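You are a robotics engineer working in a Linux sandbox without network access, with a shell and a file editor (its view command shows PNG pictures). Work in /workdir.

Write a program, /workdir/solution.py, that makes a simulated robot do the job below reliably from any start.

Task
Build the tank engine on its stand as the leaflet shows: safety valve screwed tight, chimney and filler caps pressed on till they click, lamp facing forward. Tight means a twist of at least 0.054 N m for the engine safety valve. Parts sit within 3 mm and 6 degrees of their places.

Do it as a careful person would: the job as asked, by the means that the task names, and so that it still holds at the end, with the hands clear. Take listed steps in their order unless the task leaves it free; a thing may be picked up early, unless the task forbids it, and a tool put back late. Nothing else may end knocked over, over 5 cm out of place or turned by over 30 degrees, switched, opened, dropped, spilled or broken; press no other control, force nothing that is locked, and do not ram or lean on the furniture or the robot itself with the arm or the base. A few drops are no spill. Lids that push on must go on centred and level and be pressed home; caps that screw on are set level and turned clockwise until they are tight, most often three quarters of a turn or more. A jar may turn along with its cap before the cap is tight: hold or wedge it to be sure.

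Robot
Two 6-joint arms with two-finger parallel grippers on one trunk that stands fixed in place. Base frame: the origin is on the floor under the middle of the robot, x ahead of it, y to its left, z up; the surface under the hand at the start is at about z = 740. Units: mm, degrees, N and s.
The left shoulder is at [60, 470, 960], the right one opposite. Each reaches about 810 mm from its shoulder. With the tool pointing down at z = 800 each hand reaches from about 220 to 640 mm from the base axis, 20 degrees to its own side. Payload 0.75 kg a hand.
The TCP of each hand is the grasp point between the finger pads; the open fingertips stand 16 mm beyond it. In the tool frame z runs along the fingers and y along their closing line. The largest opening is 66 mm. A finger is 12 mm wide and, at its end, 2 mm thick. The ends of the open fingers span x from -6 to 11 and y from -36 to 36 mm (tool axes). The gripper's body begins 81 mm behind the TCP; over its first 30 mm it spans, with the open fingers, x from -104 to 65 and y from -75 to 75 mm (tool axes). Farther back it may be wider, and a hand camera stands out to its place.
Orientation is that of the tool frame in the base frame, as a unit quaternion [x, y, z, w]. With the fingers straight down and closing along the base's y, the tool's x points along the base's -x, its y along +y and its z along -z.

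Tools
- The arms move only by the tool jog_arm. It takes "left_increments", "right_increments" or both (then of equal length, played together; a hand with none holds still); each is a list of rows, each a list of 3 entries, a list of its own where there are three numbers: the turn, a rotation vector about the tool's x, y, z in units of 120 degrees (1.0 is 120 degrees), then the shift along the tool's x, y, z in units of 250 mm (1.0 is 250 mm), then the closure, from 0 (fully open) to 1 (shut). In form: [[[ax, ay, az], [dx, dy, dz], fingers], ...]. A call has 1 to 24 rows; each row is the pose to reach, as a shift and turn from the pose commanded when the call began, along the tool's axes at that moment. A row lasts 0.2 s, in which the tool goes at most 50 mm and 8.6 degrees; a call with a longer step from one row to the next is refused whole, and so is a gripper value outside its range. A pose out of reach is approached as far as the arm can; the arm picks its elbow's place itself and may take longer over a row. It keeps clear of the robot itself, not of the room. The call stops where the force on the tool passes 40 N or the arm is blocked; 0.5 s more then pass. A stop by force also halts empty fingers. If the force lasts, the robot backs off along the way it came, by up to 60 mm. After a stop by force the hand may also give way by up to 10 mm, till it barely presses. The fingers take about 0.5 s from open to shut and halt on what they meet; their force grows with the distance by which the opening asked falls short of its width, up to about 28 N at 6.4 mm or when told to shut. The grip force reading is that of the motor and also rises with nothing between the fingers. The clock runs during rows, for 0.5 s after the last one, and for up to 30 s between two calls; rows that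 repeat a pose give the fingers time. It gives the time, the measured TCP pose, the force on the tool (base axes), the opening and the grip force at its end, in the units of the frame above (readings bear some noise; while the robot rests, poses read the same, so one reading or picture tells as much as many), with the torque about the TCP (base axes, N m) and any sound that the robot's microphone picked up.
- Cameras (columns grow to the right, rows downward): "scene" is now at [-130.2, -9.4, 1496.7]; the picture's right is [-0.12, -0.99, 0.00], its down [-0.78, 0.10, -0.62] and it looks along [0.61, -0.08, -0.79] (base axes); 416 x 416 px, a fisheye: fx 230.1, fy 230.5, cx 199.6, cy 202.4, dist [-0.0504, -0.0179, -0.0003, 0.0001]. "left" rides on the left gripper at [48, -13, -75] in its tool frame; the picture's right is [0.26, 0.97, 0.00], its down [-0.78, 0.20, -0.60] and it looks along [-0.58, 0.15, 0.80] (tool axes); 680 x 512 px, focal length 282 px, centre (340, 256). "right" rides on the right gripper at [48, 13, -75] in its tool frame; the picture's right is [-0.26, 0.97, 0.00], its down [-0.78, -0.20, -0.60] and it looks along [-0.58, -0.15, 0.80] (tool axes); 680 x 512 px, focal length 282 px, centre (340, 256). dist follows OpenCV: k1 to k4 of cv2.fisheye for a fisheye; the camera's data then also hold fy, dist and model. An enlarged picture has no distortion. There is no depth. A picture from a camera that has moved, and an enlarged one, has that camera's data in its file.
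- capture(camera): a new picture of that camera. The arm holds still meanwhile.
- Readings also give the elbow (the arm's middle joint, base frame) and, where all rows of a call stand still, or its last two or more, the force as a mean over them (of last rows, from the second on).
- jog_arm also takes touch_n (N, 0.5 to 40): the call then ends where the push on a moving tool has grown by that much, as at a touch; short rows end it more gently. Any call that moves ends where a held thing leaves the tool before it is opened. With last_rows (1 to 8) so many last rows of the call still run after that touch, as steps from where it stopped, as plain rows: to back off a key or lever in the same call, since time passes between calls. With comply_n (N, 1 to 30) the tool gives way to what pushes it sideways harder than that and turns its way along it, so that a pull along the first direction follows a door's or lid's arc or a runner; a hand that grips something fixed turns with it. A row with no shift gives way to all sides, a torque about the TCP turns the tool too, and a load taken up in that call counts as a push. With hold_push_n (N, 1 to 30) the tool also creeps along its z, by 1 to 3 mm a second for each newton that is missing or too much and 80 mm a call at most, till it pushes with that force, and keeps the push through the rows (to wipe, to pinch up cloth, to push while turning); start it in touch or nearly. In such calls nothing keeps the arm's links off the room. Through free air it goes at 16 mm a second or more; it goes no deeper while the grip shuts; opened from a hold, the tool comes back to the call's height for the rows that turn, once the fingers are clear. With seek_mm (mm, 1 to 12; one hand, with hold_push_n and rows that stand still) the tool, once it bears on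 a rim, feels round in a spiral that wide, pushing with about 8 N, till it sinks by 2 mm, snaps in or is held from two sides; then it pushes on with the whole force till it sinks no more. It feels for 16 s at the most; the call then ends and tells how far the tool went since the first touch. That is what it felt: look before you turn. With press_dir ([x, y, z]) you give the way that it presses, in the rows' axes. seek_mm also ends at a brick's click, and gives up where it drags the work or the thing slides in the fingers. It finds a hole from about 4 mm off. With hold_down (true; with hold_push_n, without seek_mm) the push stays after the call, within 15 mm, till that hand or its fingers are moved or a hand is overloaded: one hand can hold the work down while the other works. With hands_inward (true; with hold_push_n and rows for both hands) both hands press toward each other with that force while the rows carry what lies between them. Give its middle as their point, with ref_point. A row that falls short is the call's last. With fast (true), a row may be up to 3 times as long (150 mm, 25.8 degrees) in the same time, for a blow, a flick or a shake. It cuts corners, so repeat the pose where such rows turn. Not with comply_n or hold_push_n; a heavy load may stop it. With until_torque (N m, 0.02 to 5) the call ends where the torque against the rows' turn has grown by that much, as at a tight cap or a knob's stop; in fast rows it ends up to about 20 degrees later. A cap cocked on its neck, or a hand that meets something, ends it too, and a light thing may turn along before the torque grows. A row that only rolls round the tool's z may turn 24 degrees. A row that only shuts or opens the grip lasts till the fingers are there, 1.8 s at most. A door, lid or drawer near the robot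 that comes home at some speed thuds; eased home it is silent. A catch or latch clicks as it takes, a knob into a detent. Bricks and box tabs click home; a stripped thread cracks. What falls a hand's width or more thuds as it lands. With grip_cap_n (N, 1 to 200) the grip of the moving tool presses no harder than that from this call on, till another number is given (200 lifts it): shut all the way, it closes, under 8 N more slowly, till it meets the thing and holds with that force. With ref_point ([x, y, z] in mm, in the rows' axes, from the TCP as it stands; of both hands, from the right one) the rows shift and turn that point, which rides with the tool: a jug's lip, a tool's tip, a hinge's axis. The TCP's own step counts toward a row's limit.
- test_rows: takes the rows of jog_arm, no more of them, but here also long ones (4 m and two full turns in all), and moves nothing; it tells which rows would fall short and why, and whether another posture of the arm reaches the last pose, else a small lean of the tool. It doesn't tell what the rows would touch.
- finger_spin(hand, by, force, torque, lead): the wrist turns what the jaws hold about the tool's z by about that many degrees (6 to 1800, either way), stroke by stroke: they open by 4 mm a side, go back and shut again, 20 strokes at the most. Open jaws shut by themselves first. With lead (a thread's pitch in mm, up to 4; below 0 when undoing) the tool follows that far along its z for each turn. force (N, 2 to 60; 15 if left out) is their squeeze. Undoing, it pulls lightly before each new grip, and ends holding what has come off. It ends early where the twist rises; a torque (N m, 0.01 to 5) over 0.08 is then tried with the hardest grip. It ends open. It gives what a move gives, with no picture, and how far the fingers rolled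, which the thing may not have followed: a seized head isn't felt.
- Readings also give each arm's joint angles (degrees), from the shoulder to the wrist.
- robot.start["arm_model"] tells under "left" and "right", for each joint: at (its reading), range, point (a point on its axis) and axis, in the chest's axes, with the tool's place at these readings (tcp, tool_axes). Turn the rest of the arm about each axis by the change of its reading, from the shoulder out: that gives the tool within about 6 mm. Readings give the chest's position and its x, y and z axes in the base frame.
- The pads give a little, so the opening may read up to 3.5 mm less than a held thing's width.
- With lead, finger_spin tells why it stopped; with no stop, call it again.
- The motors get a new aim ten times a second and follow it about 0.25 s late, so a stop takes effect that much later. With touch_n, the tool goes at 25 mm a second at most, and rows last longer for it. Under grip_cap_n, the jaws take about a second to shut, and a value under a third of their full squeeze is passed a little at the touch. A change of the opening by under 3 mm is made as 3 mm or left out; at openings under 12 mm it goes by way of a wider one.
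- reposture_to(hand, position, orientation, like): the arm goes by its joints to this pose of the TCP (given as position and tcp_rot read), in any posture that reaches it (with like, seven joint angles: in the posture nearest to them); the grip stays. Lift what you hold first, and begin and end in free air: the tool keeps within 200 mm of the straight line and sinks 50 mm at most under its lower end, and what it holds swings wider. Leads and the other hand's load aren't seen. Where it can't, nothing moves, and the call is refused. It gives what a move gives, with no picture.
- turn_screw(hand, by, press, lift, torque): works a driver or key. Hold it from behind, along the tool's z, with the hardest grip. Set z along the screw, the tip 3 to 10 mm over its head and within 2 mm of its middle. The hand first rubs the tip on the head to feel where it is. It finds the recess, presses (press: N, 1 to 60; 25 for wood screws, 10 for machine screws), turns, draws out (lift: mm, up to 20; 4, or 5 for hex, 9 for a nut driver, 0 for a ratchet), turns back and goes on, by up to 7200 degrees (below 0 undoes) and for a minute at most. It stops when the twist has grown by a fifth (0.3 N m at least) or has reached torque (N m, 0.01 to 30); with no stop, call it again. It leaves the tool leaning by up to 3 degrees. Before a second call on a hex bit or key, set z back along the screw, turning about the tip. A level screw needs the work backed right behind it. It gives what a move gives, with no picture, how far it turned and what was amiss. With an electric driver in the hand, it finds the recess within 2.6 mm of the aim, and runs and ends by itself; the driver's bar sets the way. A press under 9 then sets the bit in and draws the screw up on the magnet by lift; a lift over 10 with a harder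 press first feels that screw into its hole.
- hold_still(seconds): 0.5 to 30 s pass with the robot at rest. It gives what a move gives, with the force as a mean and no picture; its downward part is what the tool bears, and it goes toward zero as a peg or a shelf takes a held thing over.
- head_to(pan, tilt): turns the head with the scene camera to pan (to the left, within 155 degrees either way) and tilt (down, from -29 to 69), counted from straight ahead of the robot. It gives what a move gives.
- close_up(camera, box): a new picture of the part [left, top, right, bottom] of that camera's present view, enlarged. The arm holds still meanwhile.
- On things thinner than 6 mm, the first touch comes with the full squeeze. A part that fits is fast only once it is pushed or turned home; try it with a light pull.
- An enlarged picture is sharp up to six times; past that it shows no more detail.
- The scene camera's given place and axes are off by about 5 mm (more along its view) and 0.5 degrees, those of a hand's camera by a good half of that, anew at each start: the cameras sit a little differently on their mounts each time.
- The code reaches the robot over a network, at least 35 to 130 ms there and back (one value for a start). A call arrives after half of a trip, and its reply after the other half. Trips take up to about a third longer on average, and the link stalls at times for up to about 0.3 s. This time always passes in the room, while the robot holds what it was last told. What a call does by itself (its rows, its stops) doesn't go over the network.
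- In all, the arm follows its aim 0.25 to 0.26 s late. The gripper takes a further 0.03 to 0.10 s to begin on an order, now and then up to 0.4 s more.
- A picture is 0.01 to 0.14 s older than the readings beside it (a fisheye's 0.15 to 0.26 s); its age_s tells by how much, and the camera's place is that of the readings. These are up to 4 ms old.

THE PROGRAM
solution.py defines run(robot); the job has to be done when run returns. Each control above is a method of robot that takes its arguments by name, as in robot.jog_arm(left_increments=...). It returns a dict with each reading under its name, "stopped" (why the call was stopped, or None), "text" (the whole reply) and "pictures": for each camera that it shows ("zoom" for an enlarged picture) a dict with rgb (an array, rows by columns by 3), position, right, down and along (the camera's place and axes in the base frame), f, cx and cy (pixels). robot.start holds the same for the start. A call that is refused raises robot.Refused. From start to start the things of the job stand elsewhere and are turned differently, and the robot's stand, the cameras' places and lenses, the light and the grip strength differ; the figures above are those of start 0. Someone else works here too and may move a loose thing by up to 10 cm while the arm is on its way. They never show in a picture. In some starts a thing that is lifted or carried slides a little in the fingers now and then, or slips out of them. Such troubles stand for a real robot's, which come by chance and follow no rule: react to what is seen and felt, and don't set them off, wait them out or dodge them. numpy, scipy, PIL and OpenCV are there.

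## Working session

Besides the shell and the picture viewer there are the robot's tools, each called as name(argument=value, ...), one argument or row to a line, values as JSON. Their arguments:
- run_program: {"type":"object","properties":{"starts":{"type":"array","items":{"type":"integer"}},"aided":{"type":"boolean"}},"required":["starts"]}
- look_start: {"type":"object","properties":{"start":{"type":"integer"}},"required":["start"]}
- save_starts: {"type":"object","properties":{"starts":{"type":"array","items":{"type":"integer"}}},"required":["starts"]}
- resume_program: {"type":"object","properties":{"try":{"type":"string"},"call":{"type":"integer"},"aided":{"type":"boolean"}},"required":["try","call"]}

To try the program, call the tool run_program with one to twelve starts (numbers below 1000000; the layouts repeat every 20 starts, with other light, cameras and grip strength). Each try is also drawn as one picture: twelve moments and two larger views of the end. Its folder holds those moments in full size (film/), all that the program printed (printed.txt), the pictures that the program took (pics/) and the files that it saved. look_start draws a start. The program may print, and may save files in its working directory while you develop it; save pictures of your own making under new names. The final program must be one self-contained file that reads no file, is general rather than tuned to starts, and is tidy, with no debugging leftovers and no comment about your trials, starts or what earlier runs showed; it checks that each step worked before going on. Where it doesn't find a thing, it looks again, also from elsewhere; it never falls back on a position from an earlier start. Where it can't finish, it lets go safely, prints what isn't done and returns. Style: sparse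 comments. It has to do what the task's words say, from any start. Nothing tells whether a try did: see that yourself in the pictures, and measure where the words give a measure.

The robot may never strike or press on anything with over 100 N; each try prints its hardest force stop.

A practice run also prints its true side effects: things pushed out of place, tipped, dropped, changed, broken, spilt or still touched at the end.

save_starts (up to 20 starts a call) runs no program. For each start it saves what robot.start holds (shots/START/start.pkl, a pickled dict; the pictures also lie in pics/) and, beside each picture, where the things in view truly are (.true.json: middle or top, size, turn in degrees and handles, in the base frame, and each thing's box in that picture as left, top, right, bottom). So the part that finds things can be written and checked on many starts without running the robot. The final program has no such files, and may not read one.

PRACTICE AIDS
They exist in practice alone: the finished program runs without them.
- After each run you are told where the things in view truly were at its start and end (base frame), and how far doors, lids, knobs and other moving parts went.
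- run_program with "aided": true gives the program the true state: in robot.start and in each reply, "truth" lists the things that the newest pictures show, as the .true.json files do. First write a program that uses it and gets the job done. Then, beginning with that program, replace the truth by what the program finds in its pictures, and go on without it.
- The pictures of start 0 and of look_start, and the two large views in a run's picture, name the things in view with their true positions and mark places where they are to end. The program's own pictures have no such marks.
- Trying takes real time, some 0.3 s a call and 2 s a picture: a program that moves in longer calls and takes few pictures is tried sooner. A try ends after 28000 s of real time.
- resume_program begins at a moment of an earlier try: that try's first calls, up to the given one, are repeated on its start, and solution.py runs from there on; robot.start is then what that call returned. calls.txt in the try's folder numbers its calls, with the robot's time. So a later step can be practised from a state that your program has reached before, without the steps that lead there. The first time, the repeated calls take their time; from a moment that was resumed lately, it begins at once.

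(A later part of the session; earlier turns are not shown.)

```bash
cd /workdir; cat src/c_models.py src/d_vision.py
```

```text
from b_shape import *


# ---------------------------------------------------------------- the kit: x forward, y left, z up from a part's foot

WOOD, BOARD, SLATE, PAPER, YELLOW, GREEN, BLACK, RED, BLUE, BRASS, COPPER, STEEL, WHITE, CREAM, SPOKES = range(15)
SIDES = (1, -1)
FOOTPLATE_PINS = [(111.0, 0), (88.0, 0), (70.0, 0), (47.0, 0), (-42.0, 0), (91.0, 36.0), (75.0, 36.0), (-77.5, 0)] + [
    (x, s * y) for s in SIDES for x, y in ((33.0, 34.5), (-32.0, 34.5), (-77.5, 35.0), (-110.5, 18.0))]


def bench():
    pieces = [(box(-380.0, 380.0, -110.0, 200.0, -9.0, 0), BOARD), (box(-140.0, 140.0, -42.0, 42.0, 0, 8.0), SLATE),
              (lathe([(10.0, 0), (10.0, 8.8)], (90.0, -80.0, 0)), WOOD)]
    for s in SIDES:
        pieces += [(box(-112.0, 112.0, s * 23.0, s * 28.7, 8.0, 16.0), STEEL),
                   (box(s * 112.0, s * 124.0, -15.0, 15.0, 8.0, 33.8) + [2, 0, 0], WOOD)]
        for x, way in ((45.0, 1), (45.0, -1), (-45.0, 1), (-45.0, -1)):
            wedge = [(x + way * 6.8, 16.0), (x + way * 21.0, 16.0), (x + way * 21.0, 24.0), (x + way * 17.8, 24.0)]
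            pieces.append((prism(wedge, s * 22.8, s * 28.9), YELLOW))
    for x in (230.0, 315.0):
        for y in (119.0, 171.0):
            pieces.append((box(x - 21.0, x + 21.0, y - 3.0, y + 3.0, 0, 3.0), WOOD))
            for s in SIDES:
                wedge = [(x + s * 6.8, 3.0), (x + s * 21.0, 3.0), (x + s * 21.0, 11.1), (x + s * 17.8, 11.1)]
                pieces.append((prism(wedge, y - 3.0, y + 3.0), WOOD))
    return pieces


def table():
    return [(box(-625, 625, -560, 240, -39, -9), WOOD)]


def leaflet():
    return [(prism([(0, 0), (150, 274), (210, 0)], -210.5, 210.5), PAPER)]


def wheelset():
    pieces = [(lathe([(3.5, -20.0), (3.5, 20.0)], axis="y", sides=12), STEEL)]
    for s in SIDES:
        pieces += [(lathe([(21.0, s * 20.0), (21.0, s * 21.3)], axis="y", sides=36), STEEL),
                   (lathe([(19.0, s * 21.3), (19.0, s * 28.4)], axis="y", sides=36), STEEL),
                   (lathe([(15.9, s * 28.4), (15.9, s * 28.4 + s / 5)], axis="y"), SPOKES)]
    return pieces


def chassis():
    pieces = [(box(36.0, 120.0, -46.0, 46.0, -2.8, 0), BLACK), (box(-120.0, -26.0, -46.0, 46.0, -2.8, 0), BLACK)]
    for s in SIDES:
        y = s * 16.0, s * 19.0
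        pieces += [(box(-26.0, 36.0, s * 16.0, s * 46.0, -2.8, 0), BLACK),
                   (box(s * 116.0, s * 120.0, -45.0, 45.0, -27.0, -2.8), RED),
                   (lathe([(3.9, s * 120.0), (3.9, s * 127.0)], (0, 0, -15.0), "x", 12), BLACK),
                   (lathe([(9.0, s * 127.0), (9.0, s * 128.5)], (0, 0, -15.0), "x", 20), STEEL),
                   (box(-51, 47, *y, -22.5, -2.8), BLACK), (box(-43, 39, *y, -35, -22.5), BLACK),
                   (lathe([(8.5, 72.2), (8.5, 99.7)], (0, s * 32.0, -17.0), "x", 16), GREEN)]
        pieces += [(prism([(slot, -2.8), (e * 116.0, -2.8), (e * 116.0, -24), (e * 71, -35.0), (slot, -35.0)], *y), BLACK)
                   for e, slot in ((1, 47), (-1, -51))]
    return pieces + [(lathe([(2.5, 0), (2.5, 5.3), (1.4, 7.1)], (x, y, 0), sides=12), STEEL) for x, y in FOOTPLATE_PINS]


def toolbox():
    return [(box(-15.0, 15.0, -7.5, 7.5, 0, 15.6), RED), (box(-15.5, 15.5, -8.0, 8.0, 15.6, 17.6), BLACK)]


def tank():
    badge = lathe([(1, -10.7), (1, 10.7)], axis="y", sides=20) * [9.7, 1, 6.0] + [0, 0, 14.8]
    return [(box(-52.5, 52.5, -10.5, 10.5, 0, 29.0), GREEN), (badge, RED),
            (lathe([(3.85, 29.0), (3.85, 34.4), (3.1, 36.0)], (40.0, 0, 0), sides=16), BRASS)]


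def lamp():
    return [(lathe([(7.0, 0), (7.0, 19.0)], sides=20), WHITE), (lathe([(7.0, 19.0), (4.0, 22.0)], sides=20), WHITE),
            (lathe([(4.0, 22.0), (4.0, 25.0)], sides=16), WHITE),
            (lathe([(4.9, 5), (4.9, 8.0), (2.5, 9.2)], (0, 0, 13.0), "x", 16), BRASS)]


def smokebox():
    return [(box(-17.5, 17.5, -18.0, 18.0, 0, 8.0), BLACK), (box(-17.5, 17.5, -16.0, 16.0, 8.0, 20), BLACK),
            (lathe([(24.0, -18.0), (24.0, 18.0)], (0, 0, 36.0), "x", 36), BLACK),
            (lathe([(19.7, 18.0), (19.7, 19.8), (8, 22.2)], (0, 0, 36.0), "x"), BLACK),
            (box(21, 23.2, -1.0, 1.0, 36.0, 45.0), STEEL),
            (lathe([(12.0, 55), (12.0, 61.0)], sides=24), BLACK),
            (lathe([(4.8, 61.0), (4.8, 69.2), (3.8, 71.0)], sides=16), COPPER)]


def boiler():
    pieces = [(lathe([(21.0, -57.0), (21.0, 57.0)], (0, 0, 36.0), "x", 36), GREEN),
              (box(36.0, 52.0, -15.0, 15.0, 0, 22), BLACK), (box(-56.9, -33.0, -15.0, 15.0, 0, 22), BLACK),
              (lathe([(11.0, 52), (11.0, 58.0)], (37.0, 0, 0), sides=24), GREEN),
              (lathe([(4.0, 58.0), (4.0, 65.2), (2.9, 67.0)], (37.0, 0, 0), sides=16), COPPER),
              (lathe([(13.0, 51), (13.0, 58.0)], (3.0, 0, 0), sides=24), GREEN),
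              (lathe([(6.5, 58.0), (6.5, 65.2), (5.4, 67.0)], (3.0, 0, 0), sides=16), COPPER),
              (lathe([(8.0, 55), (8.0, 65.5)], (-33.0, 0, 0), sides=20), COPPER)]
    return pieces + [(lathe([(21.3, x - 1.6), (21.3, x + 1.6)], (0, 0, 36.0), "x", 36), BRASS)
                     for x in (-54.5, -16.5, 19.5, 54.5)]


def valve():
    return [(lathe([(2.9, -6.8), (3.5, -6.0), (3.5, 0)], sides=16), BRASS),
            (lathe([(8.66, 0), (8.66, 5.0)], sides=6), BRASS),
            (lathe([(6.5, 5.0), (8.0, 7.0), (8.0, 21.0), (6.7, 22.2)], sides=24), BRASS),
            (lathe([(5.5, 22.2), (5.5, 23.8)], sides=16), STEEL)]


def sand_dome():
    return [(lathe([(10.95, 0), (10.95, 0.8), (10.4, 3.0)]), GREEN),
            (lathe([(10.4, 3.0), (10.4, 13.0), (9.65, 15.6), (7.4, 18.1), (4.0, 19.7)]), GREEN),
            (lathe([(4.0, 19.7), (4.0, 21.7), (0, 22.6)], sides=16), BRASS)]


def steam_dome():
    return [(lathe([(13.4, 0), (13.4, 0.5), (12.45, 3.0)]), BRASS),
            (lathe([(12.45, 3.0), (12.45, 17.0), (11.85, 21.0), (9.2, 24.2), (4.7, 26.3), (0, 27.0)]), BRASS)]


def bunker():
    return [(box(-9.25, 9.25, -30.0, 30.0, 0, 36.0), GREEN), (box(-7, 7, -28, 28, 36.0, 39), BLACK)]


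def gas_tank():
    return [(lathe([(12.0, 0), (12.75, 0.8), (12.75, 38.0), (8.5, 43.0)]), BLUE),
            (lathe([(2.8, 43.0), (2.8, 48.9)], sides=12), BLUE)]


def cab():
    pieces = []
    for s in SIDES:
        y = s * 41.5, s * 44.0
        pieces += [(box(s * 20.0, s * 22.5, -44.0, 44.0, 0, 84.0), GREEN), (box(-20.0, 20.0, *y, 0, 41.8), GREEN),
                   (box(-20.0, 20.0, *y, 76.0, 84.0), GREEN), (box(-20.0, 20.0, s * 28.0, s * 41.5, 0, 5.2), BLACK),
                   (box(-14.5, 14.5, s * 41.5, s * 45.0, 41.8, 42.8), BRASS)]
        for e in SIDES:
            pieces += [(box(e * 14.5, e * 20.0, *y, 41.8, 76.0), GREEN),
                       (lathe([(10.1, s * 19.6), (10.1, s * 22.9)], (0, e * 27.0, 66.0), "x", 20), BRASS)]
    return pieces


def roof():
    arch = [(y, 6.2 + 1.3 + 7.2 * (1 - (y / 48.0) ** 2)) for y in np.linspace(-48.0, 48.0, 11)]
    return [(prism(arch + [(-48.0, 6.2), (48.0, 6.2)], -26.5, 26.5, "x"), CREAM),
            (box(-8.9, 8.9, -8.9, 8.9, 14, 24.8), BLACK), (box(-18, 18, -40, 40, 0, 6.2), BLACK)]


def cap():
    return [(lathe([(7.5, 0), (7.5, 10.4), (6.5, 12.2)], sides=24), BRASS),
            (lathe([(6.5, 12.2), (6.5, 12.2 + 1 / 8)], sides=24), BRASS)]


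def chimney():
    return [(lathe([(12.0, 0), (12.0, 0.7), (7.75, 6.6)]), BLACK), (lathe([(7.75, 6.6), (7.75, 37.8)], sides=24), BLACK),
            (lathe([(7.75, 37.8), (10.8, 42.6), (10.8, 45.5)]), COPPER), (lathe([(8.95, 45.5), (8.95, 48.0)]), COPPER)]


def finger():
    """The finger on the tool's +y side, shut."""
    blade = np.vstack([box(-2.2, 7.8, 0.05, 1.45, 17.0, 17.0), box(-23.8, 20.1, 6.0, 29.5, -45.5, -45.5)])
    base = [(-23.8, -45.5), (20.1, -45.5), (19.0, -57.5), (19.0, -80), (-6.1, -80), (-25.1, -53.5)]
    return [(blade, BLACK), (lathe([(8.8, 6.7), (8.8, 25.3)], (18.5, 0, -49.8), "y", 24), BLACK),
            (prism(base, 6.3, 25.3), BLACK)]


def palm():
    return [(box(-27, 37, -77.5, 77.5, -108, -77), BLACK), (box(35, 72, -30, 30, -100, -63.5), BLACK),
            (prism([(-25, -108), (-25, -135), (-68, -147), (-108, -128), (-98, -102)], -28, 28), BLACK),
            (box(-34, 34, -34, 34, -235, -108), BLACK)]


def shroud():
    """More than all that a hand may hide."""
    return [(np.vstack([box(-20, 25, -50, 50, 30, 30), box(-45, 85, -95, 95, -150, -60)]), BLACK),
            (box(-130, 50, -50, 50, -250, -80), BLACK)]


def limb():
    return [(lathe([(50, -45), (50, LINK + 45)], sides=8), BLACK)]


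MODELS = {"wheelset": wheelset, "chassis": chassis, "toolbox": toolbox, "tank": tank, "lamp": lamp,
          "smokebox": smokebox, "boiler": boiler, "valve": valve, "sand dome": sand_dome, "steam dome": steam_dome,
          "bunker": bunker, "gas tank": gas_tank, "cab": cab, "roof": roof, "cap": cap, "chimney": chimney,
          "bench": bench, "table": table, "leaflet": leaflet, "finger": finger, "palm": palm,
          "shroud": shroud, "limb": limb}
SHAPES = {kind: Shape(model(), 0 if kind == "finger" else 0.15) for kind, model in MODELS.items()}
SHAPES["board"], SHAPES["fixtures"] = Shape(bench()[:1]), Shape(bench()[1:])
SHAPES["other finger"] = Shape([(corners * [1, -1, 1], paint) for corners, paint in finger()])

# Large and telling parts come first: what they explain can't be taken for a small one.
KIT = {"chassis": 1, "cab": 1, "boiler": 1, "tank": 2, "roof": 1, "smokebox": 1, "bunker": 1, "gas tank": 1, "wheelset": 2,
       "chimney": 1, "steam dome": 1, "toolbox": 1, "sand dome": 1, "valve": 1, "lamp": 1, "cap": 2}
WEIGHTS = {"chassis": 0.68, "boiler": 0.4, "smokebox": 0.3, "wheelset": 0.14, "cab": 0.15, "tank": 0.1, "bunker": 0.1, "gas tank": 0.08}
ROUND = ("gas tank", "chimney", "steam dome", "sand dome", "valve", "cap")
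TWO_WAY = ("toolbox", "bunker", "cab", "roof")
from c_models import *


# ---------------------------------------------------------------- pictures

TONE_AXES = np.array([[0.3, 0.5, 0.2], [1.5, -1.5, 0], [0.75, 0.75, -1.5]], np.float32)
BOARD_RGB, TABLE_RGB = np.float32([150, 156, 138]), np.float32([208, 178, 127])
# Each paint is a mixture of Gaussians in tone: weight, mean and the lower triangle of the covariance's root.
PAINTS = {
    WOOD: [(0.88, 5.25, 0.21, 0.54, 0.13, -0.01, 0.04, -0.02, 0.03, 0.05),
           (0.12, 4.59, 0.3, 0.69, 0.22, 0, 0.04, 0.01, 0.05, 0.07)],
    BOARD: [(0.97, 5.1, -0.05, 0.14, 0.13, 0, 0.02, 0, 0, 0.03),
            (0.03, 4.36, -0.04, 0.15, 0.35, -0.01, 0.04, 0.01, 0.01, 0.04)],
    SLATE: [(1, 4.98, -0.03, -0.02, 0.21, 0.01, 0.03, 0, 0.01, 0.04)],
    PAPER: [(1, 5.4, 0.03, 0.08, 0.18, 0, 0.04, 0, 0.02, 0.05)],
    YELLOW: [(1, 4.88, 0.34, 1.78, 0.24, -0.04, 0.04, 0.02, 0.04, 0.2)],
    GREEN: [(0.67, 4.46, -0.76, 0.19, 0.27, 0.03, 0.19, -0.03, 0, 0.05),
            (0.33, 4.18, -0.51, 0.36, 0.25, 0.05, 0.19, 0.07, 0.07, 0.09)],
    BLACK: [(0.58, 4.34, 0.02, 0.05, 0.32, 0, 0.03, -0.01, 0, 0.04),
            (0.27, 3.82, 0.01, 0.13, 0.29, 0.03, 0.07, 0.02, 0.03, 0.06),
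            (0.15, 3.94, 0.16, 0.34, 0.24, 0.03, 0.07, 0.05, 0.1, 0.07)],
    RED: [(0.88, 4.06, 1.27, 0.85, 0.15, 0.03, 0.28, 0.02, 0.14, 0.05),
          (0.12, 4.51, 0.97, 0.71, 0.41, -0.21, 0.3, -0.23, 0.16, 0.06)],
    BLUE: [(1, 4.47, -0.61, -0.96, 0.19, -0.02, 0.13, 0, 0.11, 0.05)],
    BRASS: [(0.65, 4.93, 0.26, 1.14, 0.17, 0.01, 0.05, -0.04, 0.03, 0.07),
            (0.19, 5.36, 0.13, 0.68, 0.19, -0.06, 0.05, -0.22, 0.15, 0.12),
            (0.16, 4.73, 0.43, 1.45, 0.17, 0, 0.06, 0.02, 0.08, 0.08)],
    COPPER: [(0.76, 4.85, 0.57, 0.89, 0.24, -0.08, 0.09, -0.12, 0.08, 0.07),
             (0.24, 4.38, 0.52, 0.98, 0.23, -0.03, 0.16, 0, 0.03, 0.13)],
    STEEL: [(0.73, 5.03, 0, 0.05, 0.35, 0.01, 0.03, 0, 0.03, 0.06),
            (0.27, 4.87, 0.06, 0.26, 0.15, 0.03, 0.1, 0.04, 0.14, 0.06)],
    WHITE: [(0.89, 5.19, 0.04, 0.16, 0.25, -0.01, 0.03, -0.04, 0.01, 0.04),
            (0.11, 4.97, 0.09, 0.26, 0.16, 0.01, 0.04, 0, 0.04, 0.04)],
    CREAM: [(1, 5.41, 0.05, 0.17, 0.11, 0, 0.03, -0.01, 0.01, 0.04)],
    SPOKES: [(0.78, 4.06, 1.12, 0.76, 0.25, -0.05, 0.23, -0.02, 0.13, 0.06),
             (0.22, 3.79, 0.63, 0.51, 0.2, 0.01, 0.36, 0.01, 0.22, 0.08)],
}


def tone(rgb):
    """Log brightness and two opponent colours."""
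    return np.log(rgb + np.float32(16)) @ TONE_AXES.T


def paint_table():
    """For each paint and each of 64^3 colours, how well they agree, from 0 to 1."""
    tones = tone(np.indices((64, 64, 64), np.float32).reshape(3, -1).T * 4 + 2)
    density = np.zeros((len(PAINTS), len(tones)), np.float32)
    for paint, mixture in PAINTS.items():
        for weight, *numbers in mixture:
            root = np.zeros((3, 3))
            root[np.tril_indices(3)] = numbers[3:]
            far = np.sum(((tones - numbers[:3]) @ np.linalg.inv(root).T) ** 2, 1)
            density[paint] += weight / np.linalg.det(root) * (1 + far / 12) ** -7.5
    density /= density + 0.08 * density.max(0) + 1
    return density


PAINT_TABLE = paint_table()


def shade(rgb):
    r, g, b = np.moveaxis(np.minimum(rgb, 255).astype(np.int32) >> 2, -1, 0)
    return r << 12 | g << 6 | b


def paint_chance(rgb, paint):
    return np.where(paint < 0, 0.5, PAINT_TABLE[paint, shade(rgb)])


class Camera(Body):
    def __init__(self, local, carrier=None):
        super().__init__("camera", None, local, carrier)
        self.balance = np.ones(3, np.float32)


class View:
    """A pinhole picture, the camera that took it and what else stood in its way."""

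    def __init__(self, rgb, f, centre, camera, screens=()):
        self.levels, self.f, self.centre = [rgb], f, np.array(centre, float)
        self.camera, self.screens = camera, list(screens)
        self.size = np.array(rgb.shape[1::-1])

    @property
    def eye(self):
        return self.camera.T[:3, 3]

    def project(self, points):
        T = self.camera.T
        c = (points - T[:3, 3]) @ T[:3, :3]
        return c[..., :2] / np.maximum(c[..., 2:], 1e-3) * self.f + self.centre

    def rays(self, uv):
        flat = (np.asarray(uv, float) - self.centre) / self.f
        return unit(np.insert(flat, 2, 1, -1) @ self.camera.T[:3, :3].T)

    def holds(self, uv, margin=2):
        return np.all((uv > margin) & (uv < self.size - margin), -1)

    def colours(self, uv, step=1.0):
        """Colours at a grid of pixels that lie about a step apart."""
        level = int(np.clip(np.log2(step * 1.2), 0, 4))
        while len(self.levels) <= level:
            self.levels.append(cv2.pyrDown(self.levels[-1]))
        at = ((uv - 0.5) / 2 ** level).astype(np.float32).reshape(len(uv), -1, 2)
        rgb = cv2.remap(self.levels[level], at, None, cv2.INTER_LINEAR, borderMode=cv2.BORDER_REPLICATE)
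        return rgb.reshape(uv.shape[:-1] + (3,)) * self.camera.balance


# ---------------------------------------------------------------- fitting bodies to the edges in pictures

class Edges(namedtuple("Edges", "offsets weights step noise worth")):
    """For each sample of an outline, the likeliest edges across it in a picture."""

    def chances(self, moved, blur):
        width = np.maximum(blur * self.step, 1.3 * self.noise)
        return self.weights * np.exp(-0.5 * ((self.offsets - moved[..., None]) / width[:, None]) ** 2)

    def match(self, moved, blur):
        """The likely offset of each sample's edge, and the belief in it, once the samples have moved."""
        chances = self.chances(moved, blur)
        total = chances.sum(-1)
        return np.sum(chances * self.offsets, -1) / (total + 1e-12), total / (total + 0.06)


class Outline:
    """Even samples of the edges that a body shows to a camera."""

    def __init__(self, body, view, others, count):
        shape, T = body.shape, body.T
        eye = apply(inv(T), view.eye)
        start, run = shape.segments[:, 0], shape.segments[:, 1] - shape.segments[:, 0]
        facing = np.einsum("nkj,nj->nk", shape.sides, eye - start) > 0
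        k = np.flatnonzero(np.where(shape.sharp, facing.any(1), facing[:, 0] != facing[:, 1]))
        k = k[view.holds(view.project(apply(T, start[k] + run[k] / 2)))]
        ray = start[k] - eye
        length = np.cumsum(norm(np.cross(run[k], ray)) / np.sum(ray * ray, 1))
        total = length[-1] if len(k) else 0
        count = min(count, int(total * view.f / 2))
        place = (np.arange(count) + 0.5) / max(count, 1) * total
        i = np.searchsorted(length, place)
        k, share = k[i], 1 - (length[i] - place) / np.diff(length, prepend=0)[i]
        points = start[k] + run[k] * share[:, None] + shape.inset[k]
        across = unit(np.cross(run[k], points - eye))
        across *= np.where(np.einsum("nkj,nj->n", shape.sides[k], across) < 0, -1, 1)[:, None]
        distance = norm(points - eye)
        both = points - shape.inset[k] + across * np.array([-0.1, 0.1])[:, None, None]
        hit, face = (x.reshape(2, -1) for x in shape.cast(eye, both.reshape(-1, 3)))
        paints = np.where(face < 0, -1, shape.face_paints[face])
        behind = (hit[1] - 1) * distance
        flush = np.sum(shape.face_normals[face[0]] * shape.face_normals[face[1]], 1) > 0.75
        seam = flush & (paints[0] == paints[1]) & (behind < 1.5)
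        keep = np.flatnonzero((behind > -1) & (face[0] >= 0) & ~seam)
        points = apply(T, points[keep])
        hit, paint = first_hit(view.eye, apply(T, both[1, keep]), others)
        beyond = (hit - 1) * distance[keep]
        outer = np.where(beyond < behind[keep], paint, paints[1, keep])
        clear = (beyond > -1) & view.holds(view.project(points), 3)
        keep = keep[clear]
        self.body, self.view, self.segment, self.share = body, view, k[keep], share[keep]
        self.points, self.across, self.distance = points[clear], across[keep] @ T[:3, :3].T, distance[keep]
        self.inner, self.outer = paints[0, keep], outer[clear]
        self.spacing = total / max(count, 1) * self.distance

    def search(self, reach):
        """Looks across each sample for the three likeliest edges: their offsets (mm) and weights."""
        view, n = self.view, len(self.points)
        uv = view.project(self.points)
        sideways = view.project(self.points + 0.1 * self.across) * 10 - uv * 10
        tangent = unit(np.cross(self.across, self.points - view.eye))
        lengthways = view.project(self.points + 0.1 * tangent) * 10 - uv * 10
        pixel = 1 / norm(sideways)
        step = np.maximum(reach * self.distance / np.median(self.distance) / 10, 0.7 * pixel)
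        grid = (uv[:, None, None] + np.arange(-14, 15)[:, None] * (sideways * step[:, None])[:, None, None]
                + np.array([-1.5, 0, 1.5])[:, None, None] * (lengthways * step[:, None])[:, None, None])
        rgb = view.colours(grid, np.median(step / pixel))
        mean = (rgb[:, 0] + rgb[:, 1] + rgb[:, 2]) / 3
        line = mean @ TONE_AXES.T
        slope = norm(line[:, 4:] + 2 * line[:, 3:-1] - 2 * line[:, 1:-3] - line[:, :-4]) / 3
        skew = norm((rgb[:, 2, 3:-3] - rgb[:, 0, 3:-3]) @ TONE_AXES.T) * 0.8
        before, here, after = slope[:, :-2], slope[:, 1:-1], slope[:, 2:]
        faint = 0.055 * (line[:, :-6, 0] + line[:, 6:, 0] + 40)
        weight = (here > before) * (here >= after) * here ** 2 / (here ** 2 + faint ** 2)
        weight *= (here ** 2 / (here ** 2 + skew ** 2 + 1e-9)) ** 2 * view.holds(grid[:, 1, 3:-3])
        own = paint_chance(mean, self.inner[:, None])
        weight *= (0.2 + 0.8 * own[:, :-6]) * (1 - 0.7 * own[:, 6:] * (self.inner != self.outer)[:, None])
        best = np.arange(n)[:, None], np.argsort(-weight, 1)[:, :3]
        fine = (before - after)[best] / np.minimum(2 * (before - 2 * here + after)[best], -1e-9)
        self.edges = Edges((best[1] - 11 + np.clip(fine, -1, 1)) * step[:, None], weight[best], step,
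                           np.hypot(0.1, np.maximum(0.4 * pixel, 0.3 * step)),
                           np.minimum(self.spacing / 3, 1) * np.minimum(0.7 / pixel, 1) ** 3)
        return self

    def borne_out(self, blur=1.0):
        """The length of the edges that lie where they should."""
        return self.spacing @ self.edges.match(np.zeros(len(self.points)), blur)[1]

    def lever(self, body):
        """How far the samples move across for a shift (mm) and a turn (degrees) of a body."""
        sign = self.body.rides_on(body) - self.view.camera.rides_on(body)
        return sign * np.hstack([self.across, np.radians(np.cross(self.points - body.middle, self.across))])


def leeway(shift_mm, turn_deg, axes=np.eye(3)):
    """Covariance of a pose, from spreads along some axes."""
    basis = np.kron(np.eye(2), axes)
    return basis @ np.diag(np.r_[np.broadcast_to(shift_mm, 3), np.broadcast_to(turn_deg, 3)] ** 2.0) @ basis.T


def offset(body, T):
    """Shift of a body's middle, and its turn, from another pose of it."""
    return np.r_[body.middle - body.at(T).middle, rotvec(body.T[:3, :3] @ T[:3, :3].T)]


def nudge(body, change):
    body.T = shift(change[:3]) @ turned(body.T, rot(change[3:]), body.middle)


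def outlines(views, seen, others, reach, count):
    found = []
    for view in views:
        for body in seen:
            screens = [b for b in (*seen, *others, *view.screens) if b is not body]
            line = Outline(body, view, screens, count)
            if len(line.points) > 5:
                found.append(line.search(reach))
    return found


def fit(views, seen, free, others=(), reaches=(4, 2, 1), count=260, homes=None, guesses=0):
    """Moves the free bodies, each within its leeway, till the edges of the seen ones lie on those in the views.

    Of so many guesses the best are followed up. Returns the covariance of each free body's pose."""
    bodies = list(free)
    homes = {body: body.local for body in bodies} | (homes or {})
    spread = block_diag(*[free[body] for body in bodies])
    prior = np.linalg.inv(spread)
    for reach in reaches:
        lines = outlines(views, seen, others, reach, count)
        if not lines:
            break
        edges = Edges(*[np.concatenate([getattr(line.edges, name) for line in lines]) for name in Edges._fields])
        lever = np.vstack([np.hstack([line.lever(body) for body in bodies]) for line in lines])
        away = np.concatenate([offset(b, b.carrier.T @ homes[b] if b.carrier else homes[b]) for b in bodies])

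        def merit(changes, blur):
            seen_so = np.log(edges.chances(changes @ lever.T, blur).sum(-1) + 0.06) @ edges.worth
            return seen_so - 0.5 * np.sum((changes + away) @ prior * (changes + away), -1)

        changes = np.zeros((1, len(prior)))
        if guesses:
            tries = 1.5 * RANDOM.multivariate_normal(np.zeros(len(prior)), spread, guesses) - away
            changes = np.vstack([changes, tries[np.argsort(-merit(tries, 2.5))[:11]]])
        for blur in (5, 3.5, 2.5, 1.7, 1.2, 0.8, 0.8)[2 if guesses else 0:]:
            offsets, belief = edges.match(changes @ lever.T, blur)
            pulls = lever.T * (belief * edges.worth / (edges.noise ** 2 + (0.5 * blur * edges.step) ** 2))[:, None]
            normals = prior + pulls @ lever
            changes = np.linalg.solve(normals, pulls @ offsets[..., None] - (prior @ away)[:, None])[..., 0]
        best, guesses = np.argmax(merit(changes, 1)), 0
        spread = np.linalg.inv(normals[best])
        for k, body in enumerate(bodies):
            nudge(body, changes[best, 6 * k:6 * k + 6])
    return {body: spread[6 * k:6 * k + 6, 6 * k:6 * k + 6] for k, body in enumerate(bodies)}


Evidence = namedtuple("Evidence", "total match share")


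def evidence(views, body, others):
    """How much speaks for a body at its pose, how well it matches (0 to 1) and how much of it is in sight."""
    points, normals, piece, area = body.shape.skin(1500)
    points, normals, paints = apply(body.T, points), normals @ body.T[:3, :3].T, body.shape.paints[piece]
    total, painted, edged, share = 0.0, np.zeros(2), np.zeros(2), 0.0
    for view in views:
        screens = [b for b in (*others, *view.screens) if b is not body]
        facing = np.sum(normals * unit(view.eye - points), 1)
        i = np.flatnonzero(facing > 0.15)
        i = i[in_sight(view.eye, points[i], [body])]
        hit, behind = first_hit(view.eye, points[i], screens)
        uv = view.project(points[i])
        weight = facing[i] * area * (hit > 1 - 1.5 / norm(points[i] - view.eye)) * view.holds(uv)
        share = max(share, weight.sum() / (facing[i].sum() * area + 1e-9))
        if weight.sum() == 0:
            continue
        rgb = view.colours(uv[:, None])[:, 0]
        own = paint_chance(rgb, paints[i])
        rare = (np.bincount(paints[i], facing[i]) / facing[i].sum() + 0.03)[paints[i]] ** -0.5
        total += weight * rare @ (own - 0.5 * paint_chance(rgb, behind) - 0.35) / 3
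        painted += weight @ own, weight.sum()
        for line in outlines([view], [body], screens, 1.2, 300):
            total += line.borne_out() - 0.4 * line.spacing.sum()
            edged += line.borne_out(), line.spacing.sum()
    return Evidence(total, np.sqrt(painted[0] * edged[0] / (painted[1] * edged[1] + 1e-9)), share)
```

```bash
cd /workdir; cat src/e_search.py
```

```text
from d_vision import *


# ---------------------------------------------------------------- searching pictures for parts

HALF_TURN = about("z", 180)


def sphere(count):
    k = np.arange(count) + 0.5
    z = 1 - 2 * k / count
    return np.stack([np.sqrt(1 - z * z) * np.cos(2.399963 * k), np.sqrt(1 - z * z) * np.sin(2.399963 * k), z], 1)


SIGHTS = sphere(90)


@cache
def hull_corners(shape):
    return shape.corners[ConvexHull(shape.corners).vertices]


@cache
def centre_of_mass(shape):
    points = shape.low + (shape.high - shape.low) * RANDOM.random((20000, 3))
    return points[shape.depth(points, 1) < 0].mean(0)


@cache
def rests(shape):
    """Turns in which a shape can lie on a level top, and the height of its middle then."""
    hull = ConvexHull(shape.corners)
    normals, drop = hull.equations[:, :3], -hull.equations[:, :3] @ centre_of_mass(shape) - hull.equations[:, 3]
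    feet = centre_of_mass(shape) + normals * drop[:, None]
    downs = [-UP]
    for down in normals[(feet @ normals.T + hull.equations[:, 3]).max(1) < 0.05]:
        if angle(np.array(downs), down).min() > 9:
            downs.append(down)
    turns = np.array([swing(down, -UP) for down in downs])
    return turns, -(turns[:, 2] @ (hull_corners(shape) - shape.middle).T).min(1)


@cache
def faces_in_sight(shape, count=64):
    """From each of the SIGHTS, an even choice of the points that show, with area vectors and paints."""
    points, normals, piece, area = shape.skin(900)
    order = np.argsort(shape.paints[piece], kind="stable")
    found = []
    for sight in SIGHTS:
        i = order[normals[order] @ sight > 0.1]
        i = i[shape.cast(sight * 2e3, points[i])[0] > 0.9995]
        sums = np.cumsum(normals[i] @ sight)
        i = i[np.searchsorted(sums, (np.arange(count) + 0.5) / count * sums[-1])]
        vectors = normals[i] / (normals[i] @ sight)[:, None] * sums[-1] * area / count
        found.append((points[i] - shape.middle - 0.3 * normals[i], vectors, shape.paints[piece[i]]))
    points, vectors, paints = zip(*found)
    return np.float32(points), np.float32(vectors), np.array(paints)


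class Canvas:
    """A view as a raster that tells how deep the known things lie and how well they explain its colours."""

    def __init__(self, view, bodies, step):
        self.view, self.step = view, step
        width, height = (view.size / step).astype(int)
        self.uv = (np.stack(np.meshgrid(np.arange(width), np.arange(height)), -1).astype(np.float32) + 0.5) * step
        self.shades = shade(view.colours(self.uv, step * 0.8))
        self.depth = np.full((height, width), 1e4, np.float32)
        self.known = np.full((height, width), 0.7, np.float32)
        for body in (*bodies, *view.screens):
            self.add(body)

    def add(self, body):
        view = self.view
        uv = view.project(apply(body.T, hull_corners(body.shape))) / self.step
        (left, top), (right, bottom) = np.clip([uv.min(0) - 2, uv.max(0) + 3], 0, self.depth.shape[::-1]).astype(int)
        for row in range(top, bottom if right > left else top, 64):
            band = np.s_[row:min(row + 64, bottom), left:right]
            rays = view.rays(self.uv[band])
            hit, paint = (x.reshape(rays.shape[:2]) for x in first_hit(view.eye, view.eye + rays.reshape(-1, 3), [body]))
            nearer = hit < self.depth[band]
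            least = 1 if body in view.screens else 0.6 * (body.kind in KIT)
            known = np.maximum(PAINT_TABLE[paint, self.shades[band]], least) * nearer
            self.depth[band] = np.minimum(self.depth[band], hit)
            rim = cv2.dilate(known.astype(np.float32), np.ones((3, 3), np.uint8))
            self.known[band] = np.where(nearer, known, np.maximum(self.known[band], rim))

    def score(self, shape, R, middles):
        """For many poses of a shape: the area that it newly explains, less the area that it gets wrong."""
        T = self.view.camera.T
        sights = np.einsum("nji,nj->ni", R, unit(T[:3, 3] - middles))
        points, vectors, paints = (x[np.argmax(sights @ SIGHTS.T, 1)] for x in faces_in_sight(shape))
        c = points @ np.float32(np.swapaxes(R, 1, 2) @ T[:3, :3]) + np.float32((middles - T[:3, 3]) @ T[:3, :3])[:, None]
        u, v = ((c[..., k] / c[..., 2] * (self.view.f / self.step) + self.view.centre[k] / self.step).astype(int)
                for k in range(2))
        height, width = self.depth.shape
        cell = np.clip(v, 0, height - 1) * width + np.clip(u, 0, width - 1)
        shown = (u >= 0) & (u < width) & (v >= 0) & (v < height) & (self.depth.ravel()[cell] > norm(c) - 12)
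        gain = PAINT_TABLE[paints, self.shades.ravel()[cell]] - self.known.ravel()[cell] - 0.15
        return np.sum(np.where(shown, gain, -0.05) * np.maximum(vectors @ np.float32(sights)[..., None], 0)[..., 0], 1)

    def seeds(self, shape, level, allowed, count):
        """Places at a level where most of a shape's colours are unexplained."""
        view = self.view
        share = np.bincount(faces_in_sight(shape)[2].ravel()) / faces_in_sight(shape)[2].size
        gain = np.maximum(PAINT_TABLE[np.flatnonzero(share > 0.08)].max(0)[self.shades] - self.known, 0) ** 2
        size = max(shape.radius * view.f / self.step / np.median(self.depth[self.depth < 1e4]), 3)
        gain = cv2.blur(cv2.blur(gain, (int(size), int(size))), (int(size), int(size)))
        peaks = np.argwhere((gain == cv2.dilate(gain, np.ones((int(size),) * 2, np.uint8))) & (gain > 0.01))
        peaks = peaks[np.argsort(-gain[tuple(peaks.T)])]
        rays = view.rays(self.uv[tuple(peaks.T)])
        places = view.eye + rays * ((level - view.eye[2]) / np.minimum(rays[:, 2], -1e-3))[:, None]
        return places[allowed(places)][:count]

    def poses_near(self, shape, seed, level, count=3000):
        """The best poses, in different turns, of a shape that lies near the ray through a seed."""
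        turns, heights = rests(shape)
        k = RANDOM.integers(len(turns), size=count) * (RANDOM.random(count) < 0.65)
        R = about("z", RANDOM.uniform(0, 360, count)) @ turns[k]
        R[::10] = Rotation.random(len(R[::10]), random_state=RANDOM).as_matrix()
        ray = unit(seed - self.view.eye)
        middles = seed + ray * ((level + heights[k] - seed[2]) / ray[2])[:, None]
        middles[:, :2] += RANDOM.normal(0, 0.22 * shape.radius, (count, 2))
        best = self.distinct(R, self.score(shape, R, middles), 24, 25)
        R, middles = R[best], middles[best]
        for spread in (1, 0.7, 0.5, 0.35, 0.2):
            noise = RANDOM.normal(0, spread, (len(R), 40, 6)) * (np.arange(40) > 0)[:, None]
            R = rot(noise[..., :3] * [6, 6, 16]) @ R[:, None]
            middles = middles[:, None] + noise[..., 3:] * np.array([0.13, 0.13, 0]) * shape.radius
            scores = self.score(shape, R.reshape(-1, 3, 3), middles.reshape(-1, 3)).reshape(len(R), -1)
            best = np.arange(len(R)), scores.argmax(1)
            R, middles, scores = R[best], middles[best], scores[best]
        return [(scores[i], frame(R[i], middles[i] - R[i] @ shape.middle)) for i in np.argsort(-scores)]

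    @staticmethod
    def distinct(R, scores, count, apart):
        order, chosen = np.argsort(-scores)[:600], []
        while len(order) and len(chosen) < count:
            chosen.append(order[0])
            order = order[np.sum(R[order] * R[order[0]], (1, 2)) < 1 + 2 * np.cos(np.radians(apart))]
        return chosen


def gap_below(body, grounds):
    """How far a body stands off what it could lie on."""
    points = apply(body.T, np.vstack([body.shape.skin(1500)[0], hull_corners(body.shape)]))
    return min(ground.shape.depth(apply(inv(ground.T), points), 60).min() for ground in grounds)


def set_down(body, eye, grounds):
    """Slides a body along the line of sight till it touches the ground."""
    ray = unit(body.middle - eye)
    for _ in range(4):
        body.T = shift(ray * np.clip(gap_below(body, grounds) / -ray[2], -25, 25)) @ body.T


def alike(kind, A, B, distance, turn):
    """Whether two poses of a part are near each other, but for its symmetry."""
    middle = SHAPES[kind].middle
    return norm(apply(A, middle) - apply(B, middle)) < distance and norm(misturn(kind, A, B)) < turn


def misturn(kind, A, B):
    """The least turn from pose A to one that looks like B."""
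    return rotvec(nearest_twin(kind, B, A)[:3, :3] @ A[:3, :3].T)


def nearest_twin(kind, T, near):
    """Of the poses of a part that its symmetry makes the same as T, the one most like near."""
    twins = T @ symmetries(kind, 360)
    return twins[np.argmax(np.sum(twins[:, :3, :3] * near[:3, :3], (1, 2)))]


@cache
def symmetries(kind, steps):
    spins = np.arange(steps) * 360 / steps
    if kind == "wheelset":
        return frame(np.vstack([about("y", spins), HALF_TURN @ about("y", spins)]))
    return frame(about("z", spins if kind in ROUND else [0, 180] if kind in TWO_WAY else [0]))


def look_alikes(body):
    """Other turns of a part about its middle that have nearly the same outline."""
    turns = [HALF_TURN, about("x", 180), about("y", 180)]
    if body.kind in ("lamp", "smokebox", "boiler", "toolbox"):
        axis = "z" if body.kind in ("lamp", "smokebox") else "x"
        turns += [about(axis, a) for a in ((45, 90, 135, 225, 270, 315) if body.kind == "lamp" else (90, 270))]
    poses = [body.T]
    others = [body.T @ turned(np.eye(4), R, body.shape.middle * [body.kind != "lamp", 1, 1]) for R in turns]
    for T in others + [turned(body.T, swing(body.T[:3, 2], UP), body.middle)]:
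        if not any(alike(body.kind, T, other, 5, 10) for other in poses):
            poses.append(T)
    return poses[1:]


def likelihood(body, others):
    """A factor on the evidence for a pose: lower where it would fall over, higher where it stands upright."""
    points = apply(body.T, np.vstack([body.shape.skin(1500)[0], hull_corners(body.shape)]))
    near = [other for other in others if norm(other.middle - body.middle) < other.shape.radius + body.shape.radius]
    feet = points[np.min([other.shape.depth(apply(inv(other.T), points), 4) for other in near], 0) < 2, :2]
    feet -= apply(body.T, centre_of_mass(body.shape))[:2]
    overhang = -(feet @ about("z", np.arange(0, 360, 15))[:, :2, 0].T).max(0).min() if len(feet) else 10
    return (1.12 if body.T[2, 2] > 0.99 and body.kind != "wheelset" else 1) - np.clip(0.03 * (overhang - 1), 0, 0.25)


def polish(view, body, others, grounds):
    """Fits a part to a view, lying flat if it nearly does; returns the evidence for it, and the part."""
    for reaches in ((0.07 * body.shape.radius + 2.5, 2.5), (2, 1.2)):
        ups = rests(body.shape)[0][:, 2] @ body.T[:3, :3].T
        up = ups[np.argmax(ups[:, 2])]
        level = body.at(turned(body.T, swing(up, UP), body.middle))
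        flat = angle(up, UP) < (12 if reaches[0] > 2 else 3)
        body.T = level.T if flat else body.T
        set_down(body, view.eye, grounds)
        across = swing(UP, unit(body.middle - view.eye))
        fit([view], [body], {body: block_diag(leeway([4, 4, 1], 1, across)[:3, :3], np.diag([9, 9, 64]) * (1 if flat else 3))},
            others, reaches, 120)
    found = evidence([view], body, others)
    return found._replace(total=found.total * likelihood(body, others) ** np.sign(found.total)), body


def ranked(found):
    """The distinct ones of some finds, the likeliest first."""
    best = []
    for proof, body in sorted(found, key=lambda f: -f[0].total):
        if not any(alike(body.kind, body.T, other.T, 5, 15) for _, other in best):
            best.append((proof, body))
    return best


def search(canvas, kind, others, grounds, allowed, seeds=5):
    """The likeliest places of a part in a picture, each with the evidence for it."""
    shape, level = SHAPES[kind], grounds[0].T[2, 3] - 4
    poses = [pose for seed in canvas.seeds(shape, level + 0.4 * min(shape.high - shape.low), allowed, seeds)
             for pose in canvas.poses_near(shape, seed, level)]
    poses.sort(key=lambda pose: -pose[0])
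    tried, found = [], []
    for score, T in poses:
        crowded = sum(norm(T[:3, 3] - t[:3, 3]) < 2 * shape.radius for t in tried) > 4
        if len(tried) < 9 and score > 0.4 * max(poses[0][0], 0) and not crowded and not any(alike(kind, T, t, 10, 25) for t in tried):
            tried.append(T)
            found.append(polish(canvas.view, Body(kind, shape, T), others, grounds))
    if found:
        found += [polish(canvas.view, Body(kind, shape, T), others, grounds) for T in look_alikes(ranked(found)[0][1])]
    return ranked(found)


def mosaic(tiles, camera, f, low, high):
    """Enlarged pictures of one camera, joined on the part of its image plane from low to high."""
    size = np.ceil((high - low) * f).astype(int)
    rgb, best = np.empty((size[1], size[0], 3), np.uint8), np.zeros(size[::-1], np.uint8)
    rgb[:] = TABLE_RGB
    whole = View(rgb, f, -low * f, camera)
    for tile in tiles:
        corners = np.array([(0, 0), (1, 0), (1, 1), (0, 1)]) * tile.size
        H = cv2.getPerspectiveTransform(np.float32(corners - 0.5), np.float32(whole.project(whole.eye + tile.rays(corners)) - 0.5))
        inside = np.minimum.outer(*[np.minimum(np.arange(n), np.arange(n)[::-1]) for n in tile.size[::-1]])
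        inside = cv2.warpPerspective(np.uint8(np.minimum(inside, 255)), H, size)
        better = inside > np.maximum(best, 1)
        rgb[better], best[better] = cv2.warpPerspective(tile.levels[0], H, size, flags=cv2.INTER_CUBIC)[better], inside[better]
    return whole


def find_bench(view, level):
    """The board with its stand; the camera's colours and its tilt are set by them."""
    camera = view.camera
    grid = np.stack(np.meshgrid(np.arange(150, 950, 4.0), np.arange(-800, 800, 4.0), level, indexing="ij"), -1)[:, :, 0]
    uv = view.project(grid)
    rgb = view.colours(uv, 4)
    tones = tone(rgb)
    wood = view.holds(uv) & (np.abs(tones[..., 1] - 0.24) < 0.2) & (np.abs(tones[..., 2] - 0.58) < 0.25) & (tones[..., 0] > 4.6)
    if wood.sum() < 500:
        return None
    camera.balance *= TABLE_RGB / np.median(rgb[wood], 0)
    shades = shade(view.colours(uv, 4))
    board, slate = (np.float32(PAINT_TABLE[paint][shades] * view.holds(uv)) for paint in (BOARD, SLATE))
    points, normals, piece, _ = SHAPES["bench"].skin(3000)
    points, piece = points[normals[:, 2] > 0.9], piece[normals[:, 2] > 0.9]
    found = []
    for yaw in (*range(75, 106, 3), *range(255, 286, 3)):
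        cells = np.round((points @ about("z", yaw).T)[:, :2] / 4).astype(int) + 110
        total = 0
        for chance, paint, weight in ((board, BOARD, 1), (slate, SLATE, 3)):
            kernel = np.zeros((221, 221), np.float32)
            np.add.at(kernel, tuple(cells[SHAPES["bench"].paints[piece] == paint].T), weight)
            total = total + cv2.filter2D(chance, -1, kernel, borderType=cv2.BORDER_CONSTANT)
        found.append((total.max(), frame(about("z", yaw), grid.reshape(-1, 3)[total.argmax()])))
    bench = Body("bench", SHAPES["bench"], max(found, key=lambda f: f[0])[1])
    fit([view], [bench], {bench: leeway([20, 20, 0.01], [0.01, 0.01, 3])}, reaches=(25, 12), count=400)
    fit([view], [bench], {bench: leeway([20, 20, 2], [0.01, 0.01, 1]), camera: leeway(5, 0.5)},
        reaches=(8, 4, 2, 1, 1), count=900)
    balance_by_board(view, bench, [])
    return bench if evidence([view], bench, []).match > 0.5 else None


def balance_by_board(view, bench, others):
    points, _, piece, _ = bench.shape.skin(3000)
    points = apply(bench.T, points[(piece == 0) & (points[:, 2] > -0.1)])
    uv = view.project(points)
    uv = uv[view.holds(uv) & in_sight(view.eye, points, [bench, *others, *view.screens])]
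    if len(uv) > 30:
        view.camera.balance *= BOARD_RGB / np.median(view.colours(uv[:, None], 3)[:, 0], 0)


def find_leaflet(canvas, bench):
    shape, count = SHAPES["leaflet"], 6000
    T = bench.T @ frame(about("z", RANDOM.normal(-90, 10, count)), RANDOM.normal([0, -210, -9], [60, 40, 0], (count, 3)))
    best = np.argsort(-canvas.score(shape, T[:, :3, :3], T[:, :3, :3] @ shape.middle + T[:, :3, 3]))[:6]
    found = [Body("leaflet", shape, pose) for pose in T[best]]
    for leaflet in found:
        fit([canvas.view], [leaflet], {leaflet: leeway([20, 20, 0.01], [0.01, 0.01, 5])}, reaches=(30, 15, 6, 3))
    return max(found, key=lambda leaflet: evidence([canvas.view], leaflet, [bench]).total)
```

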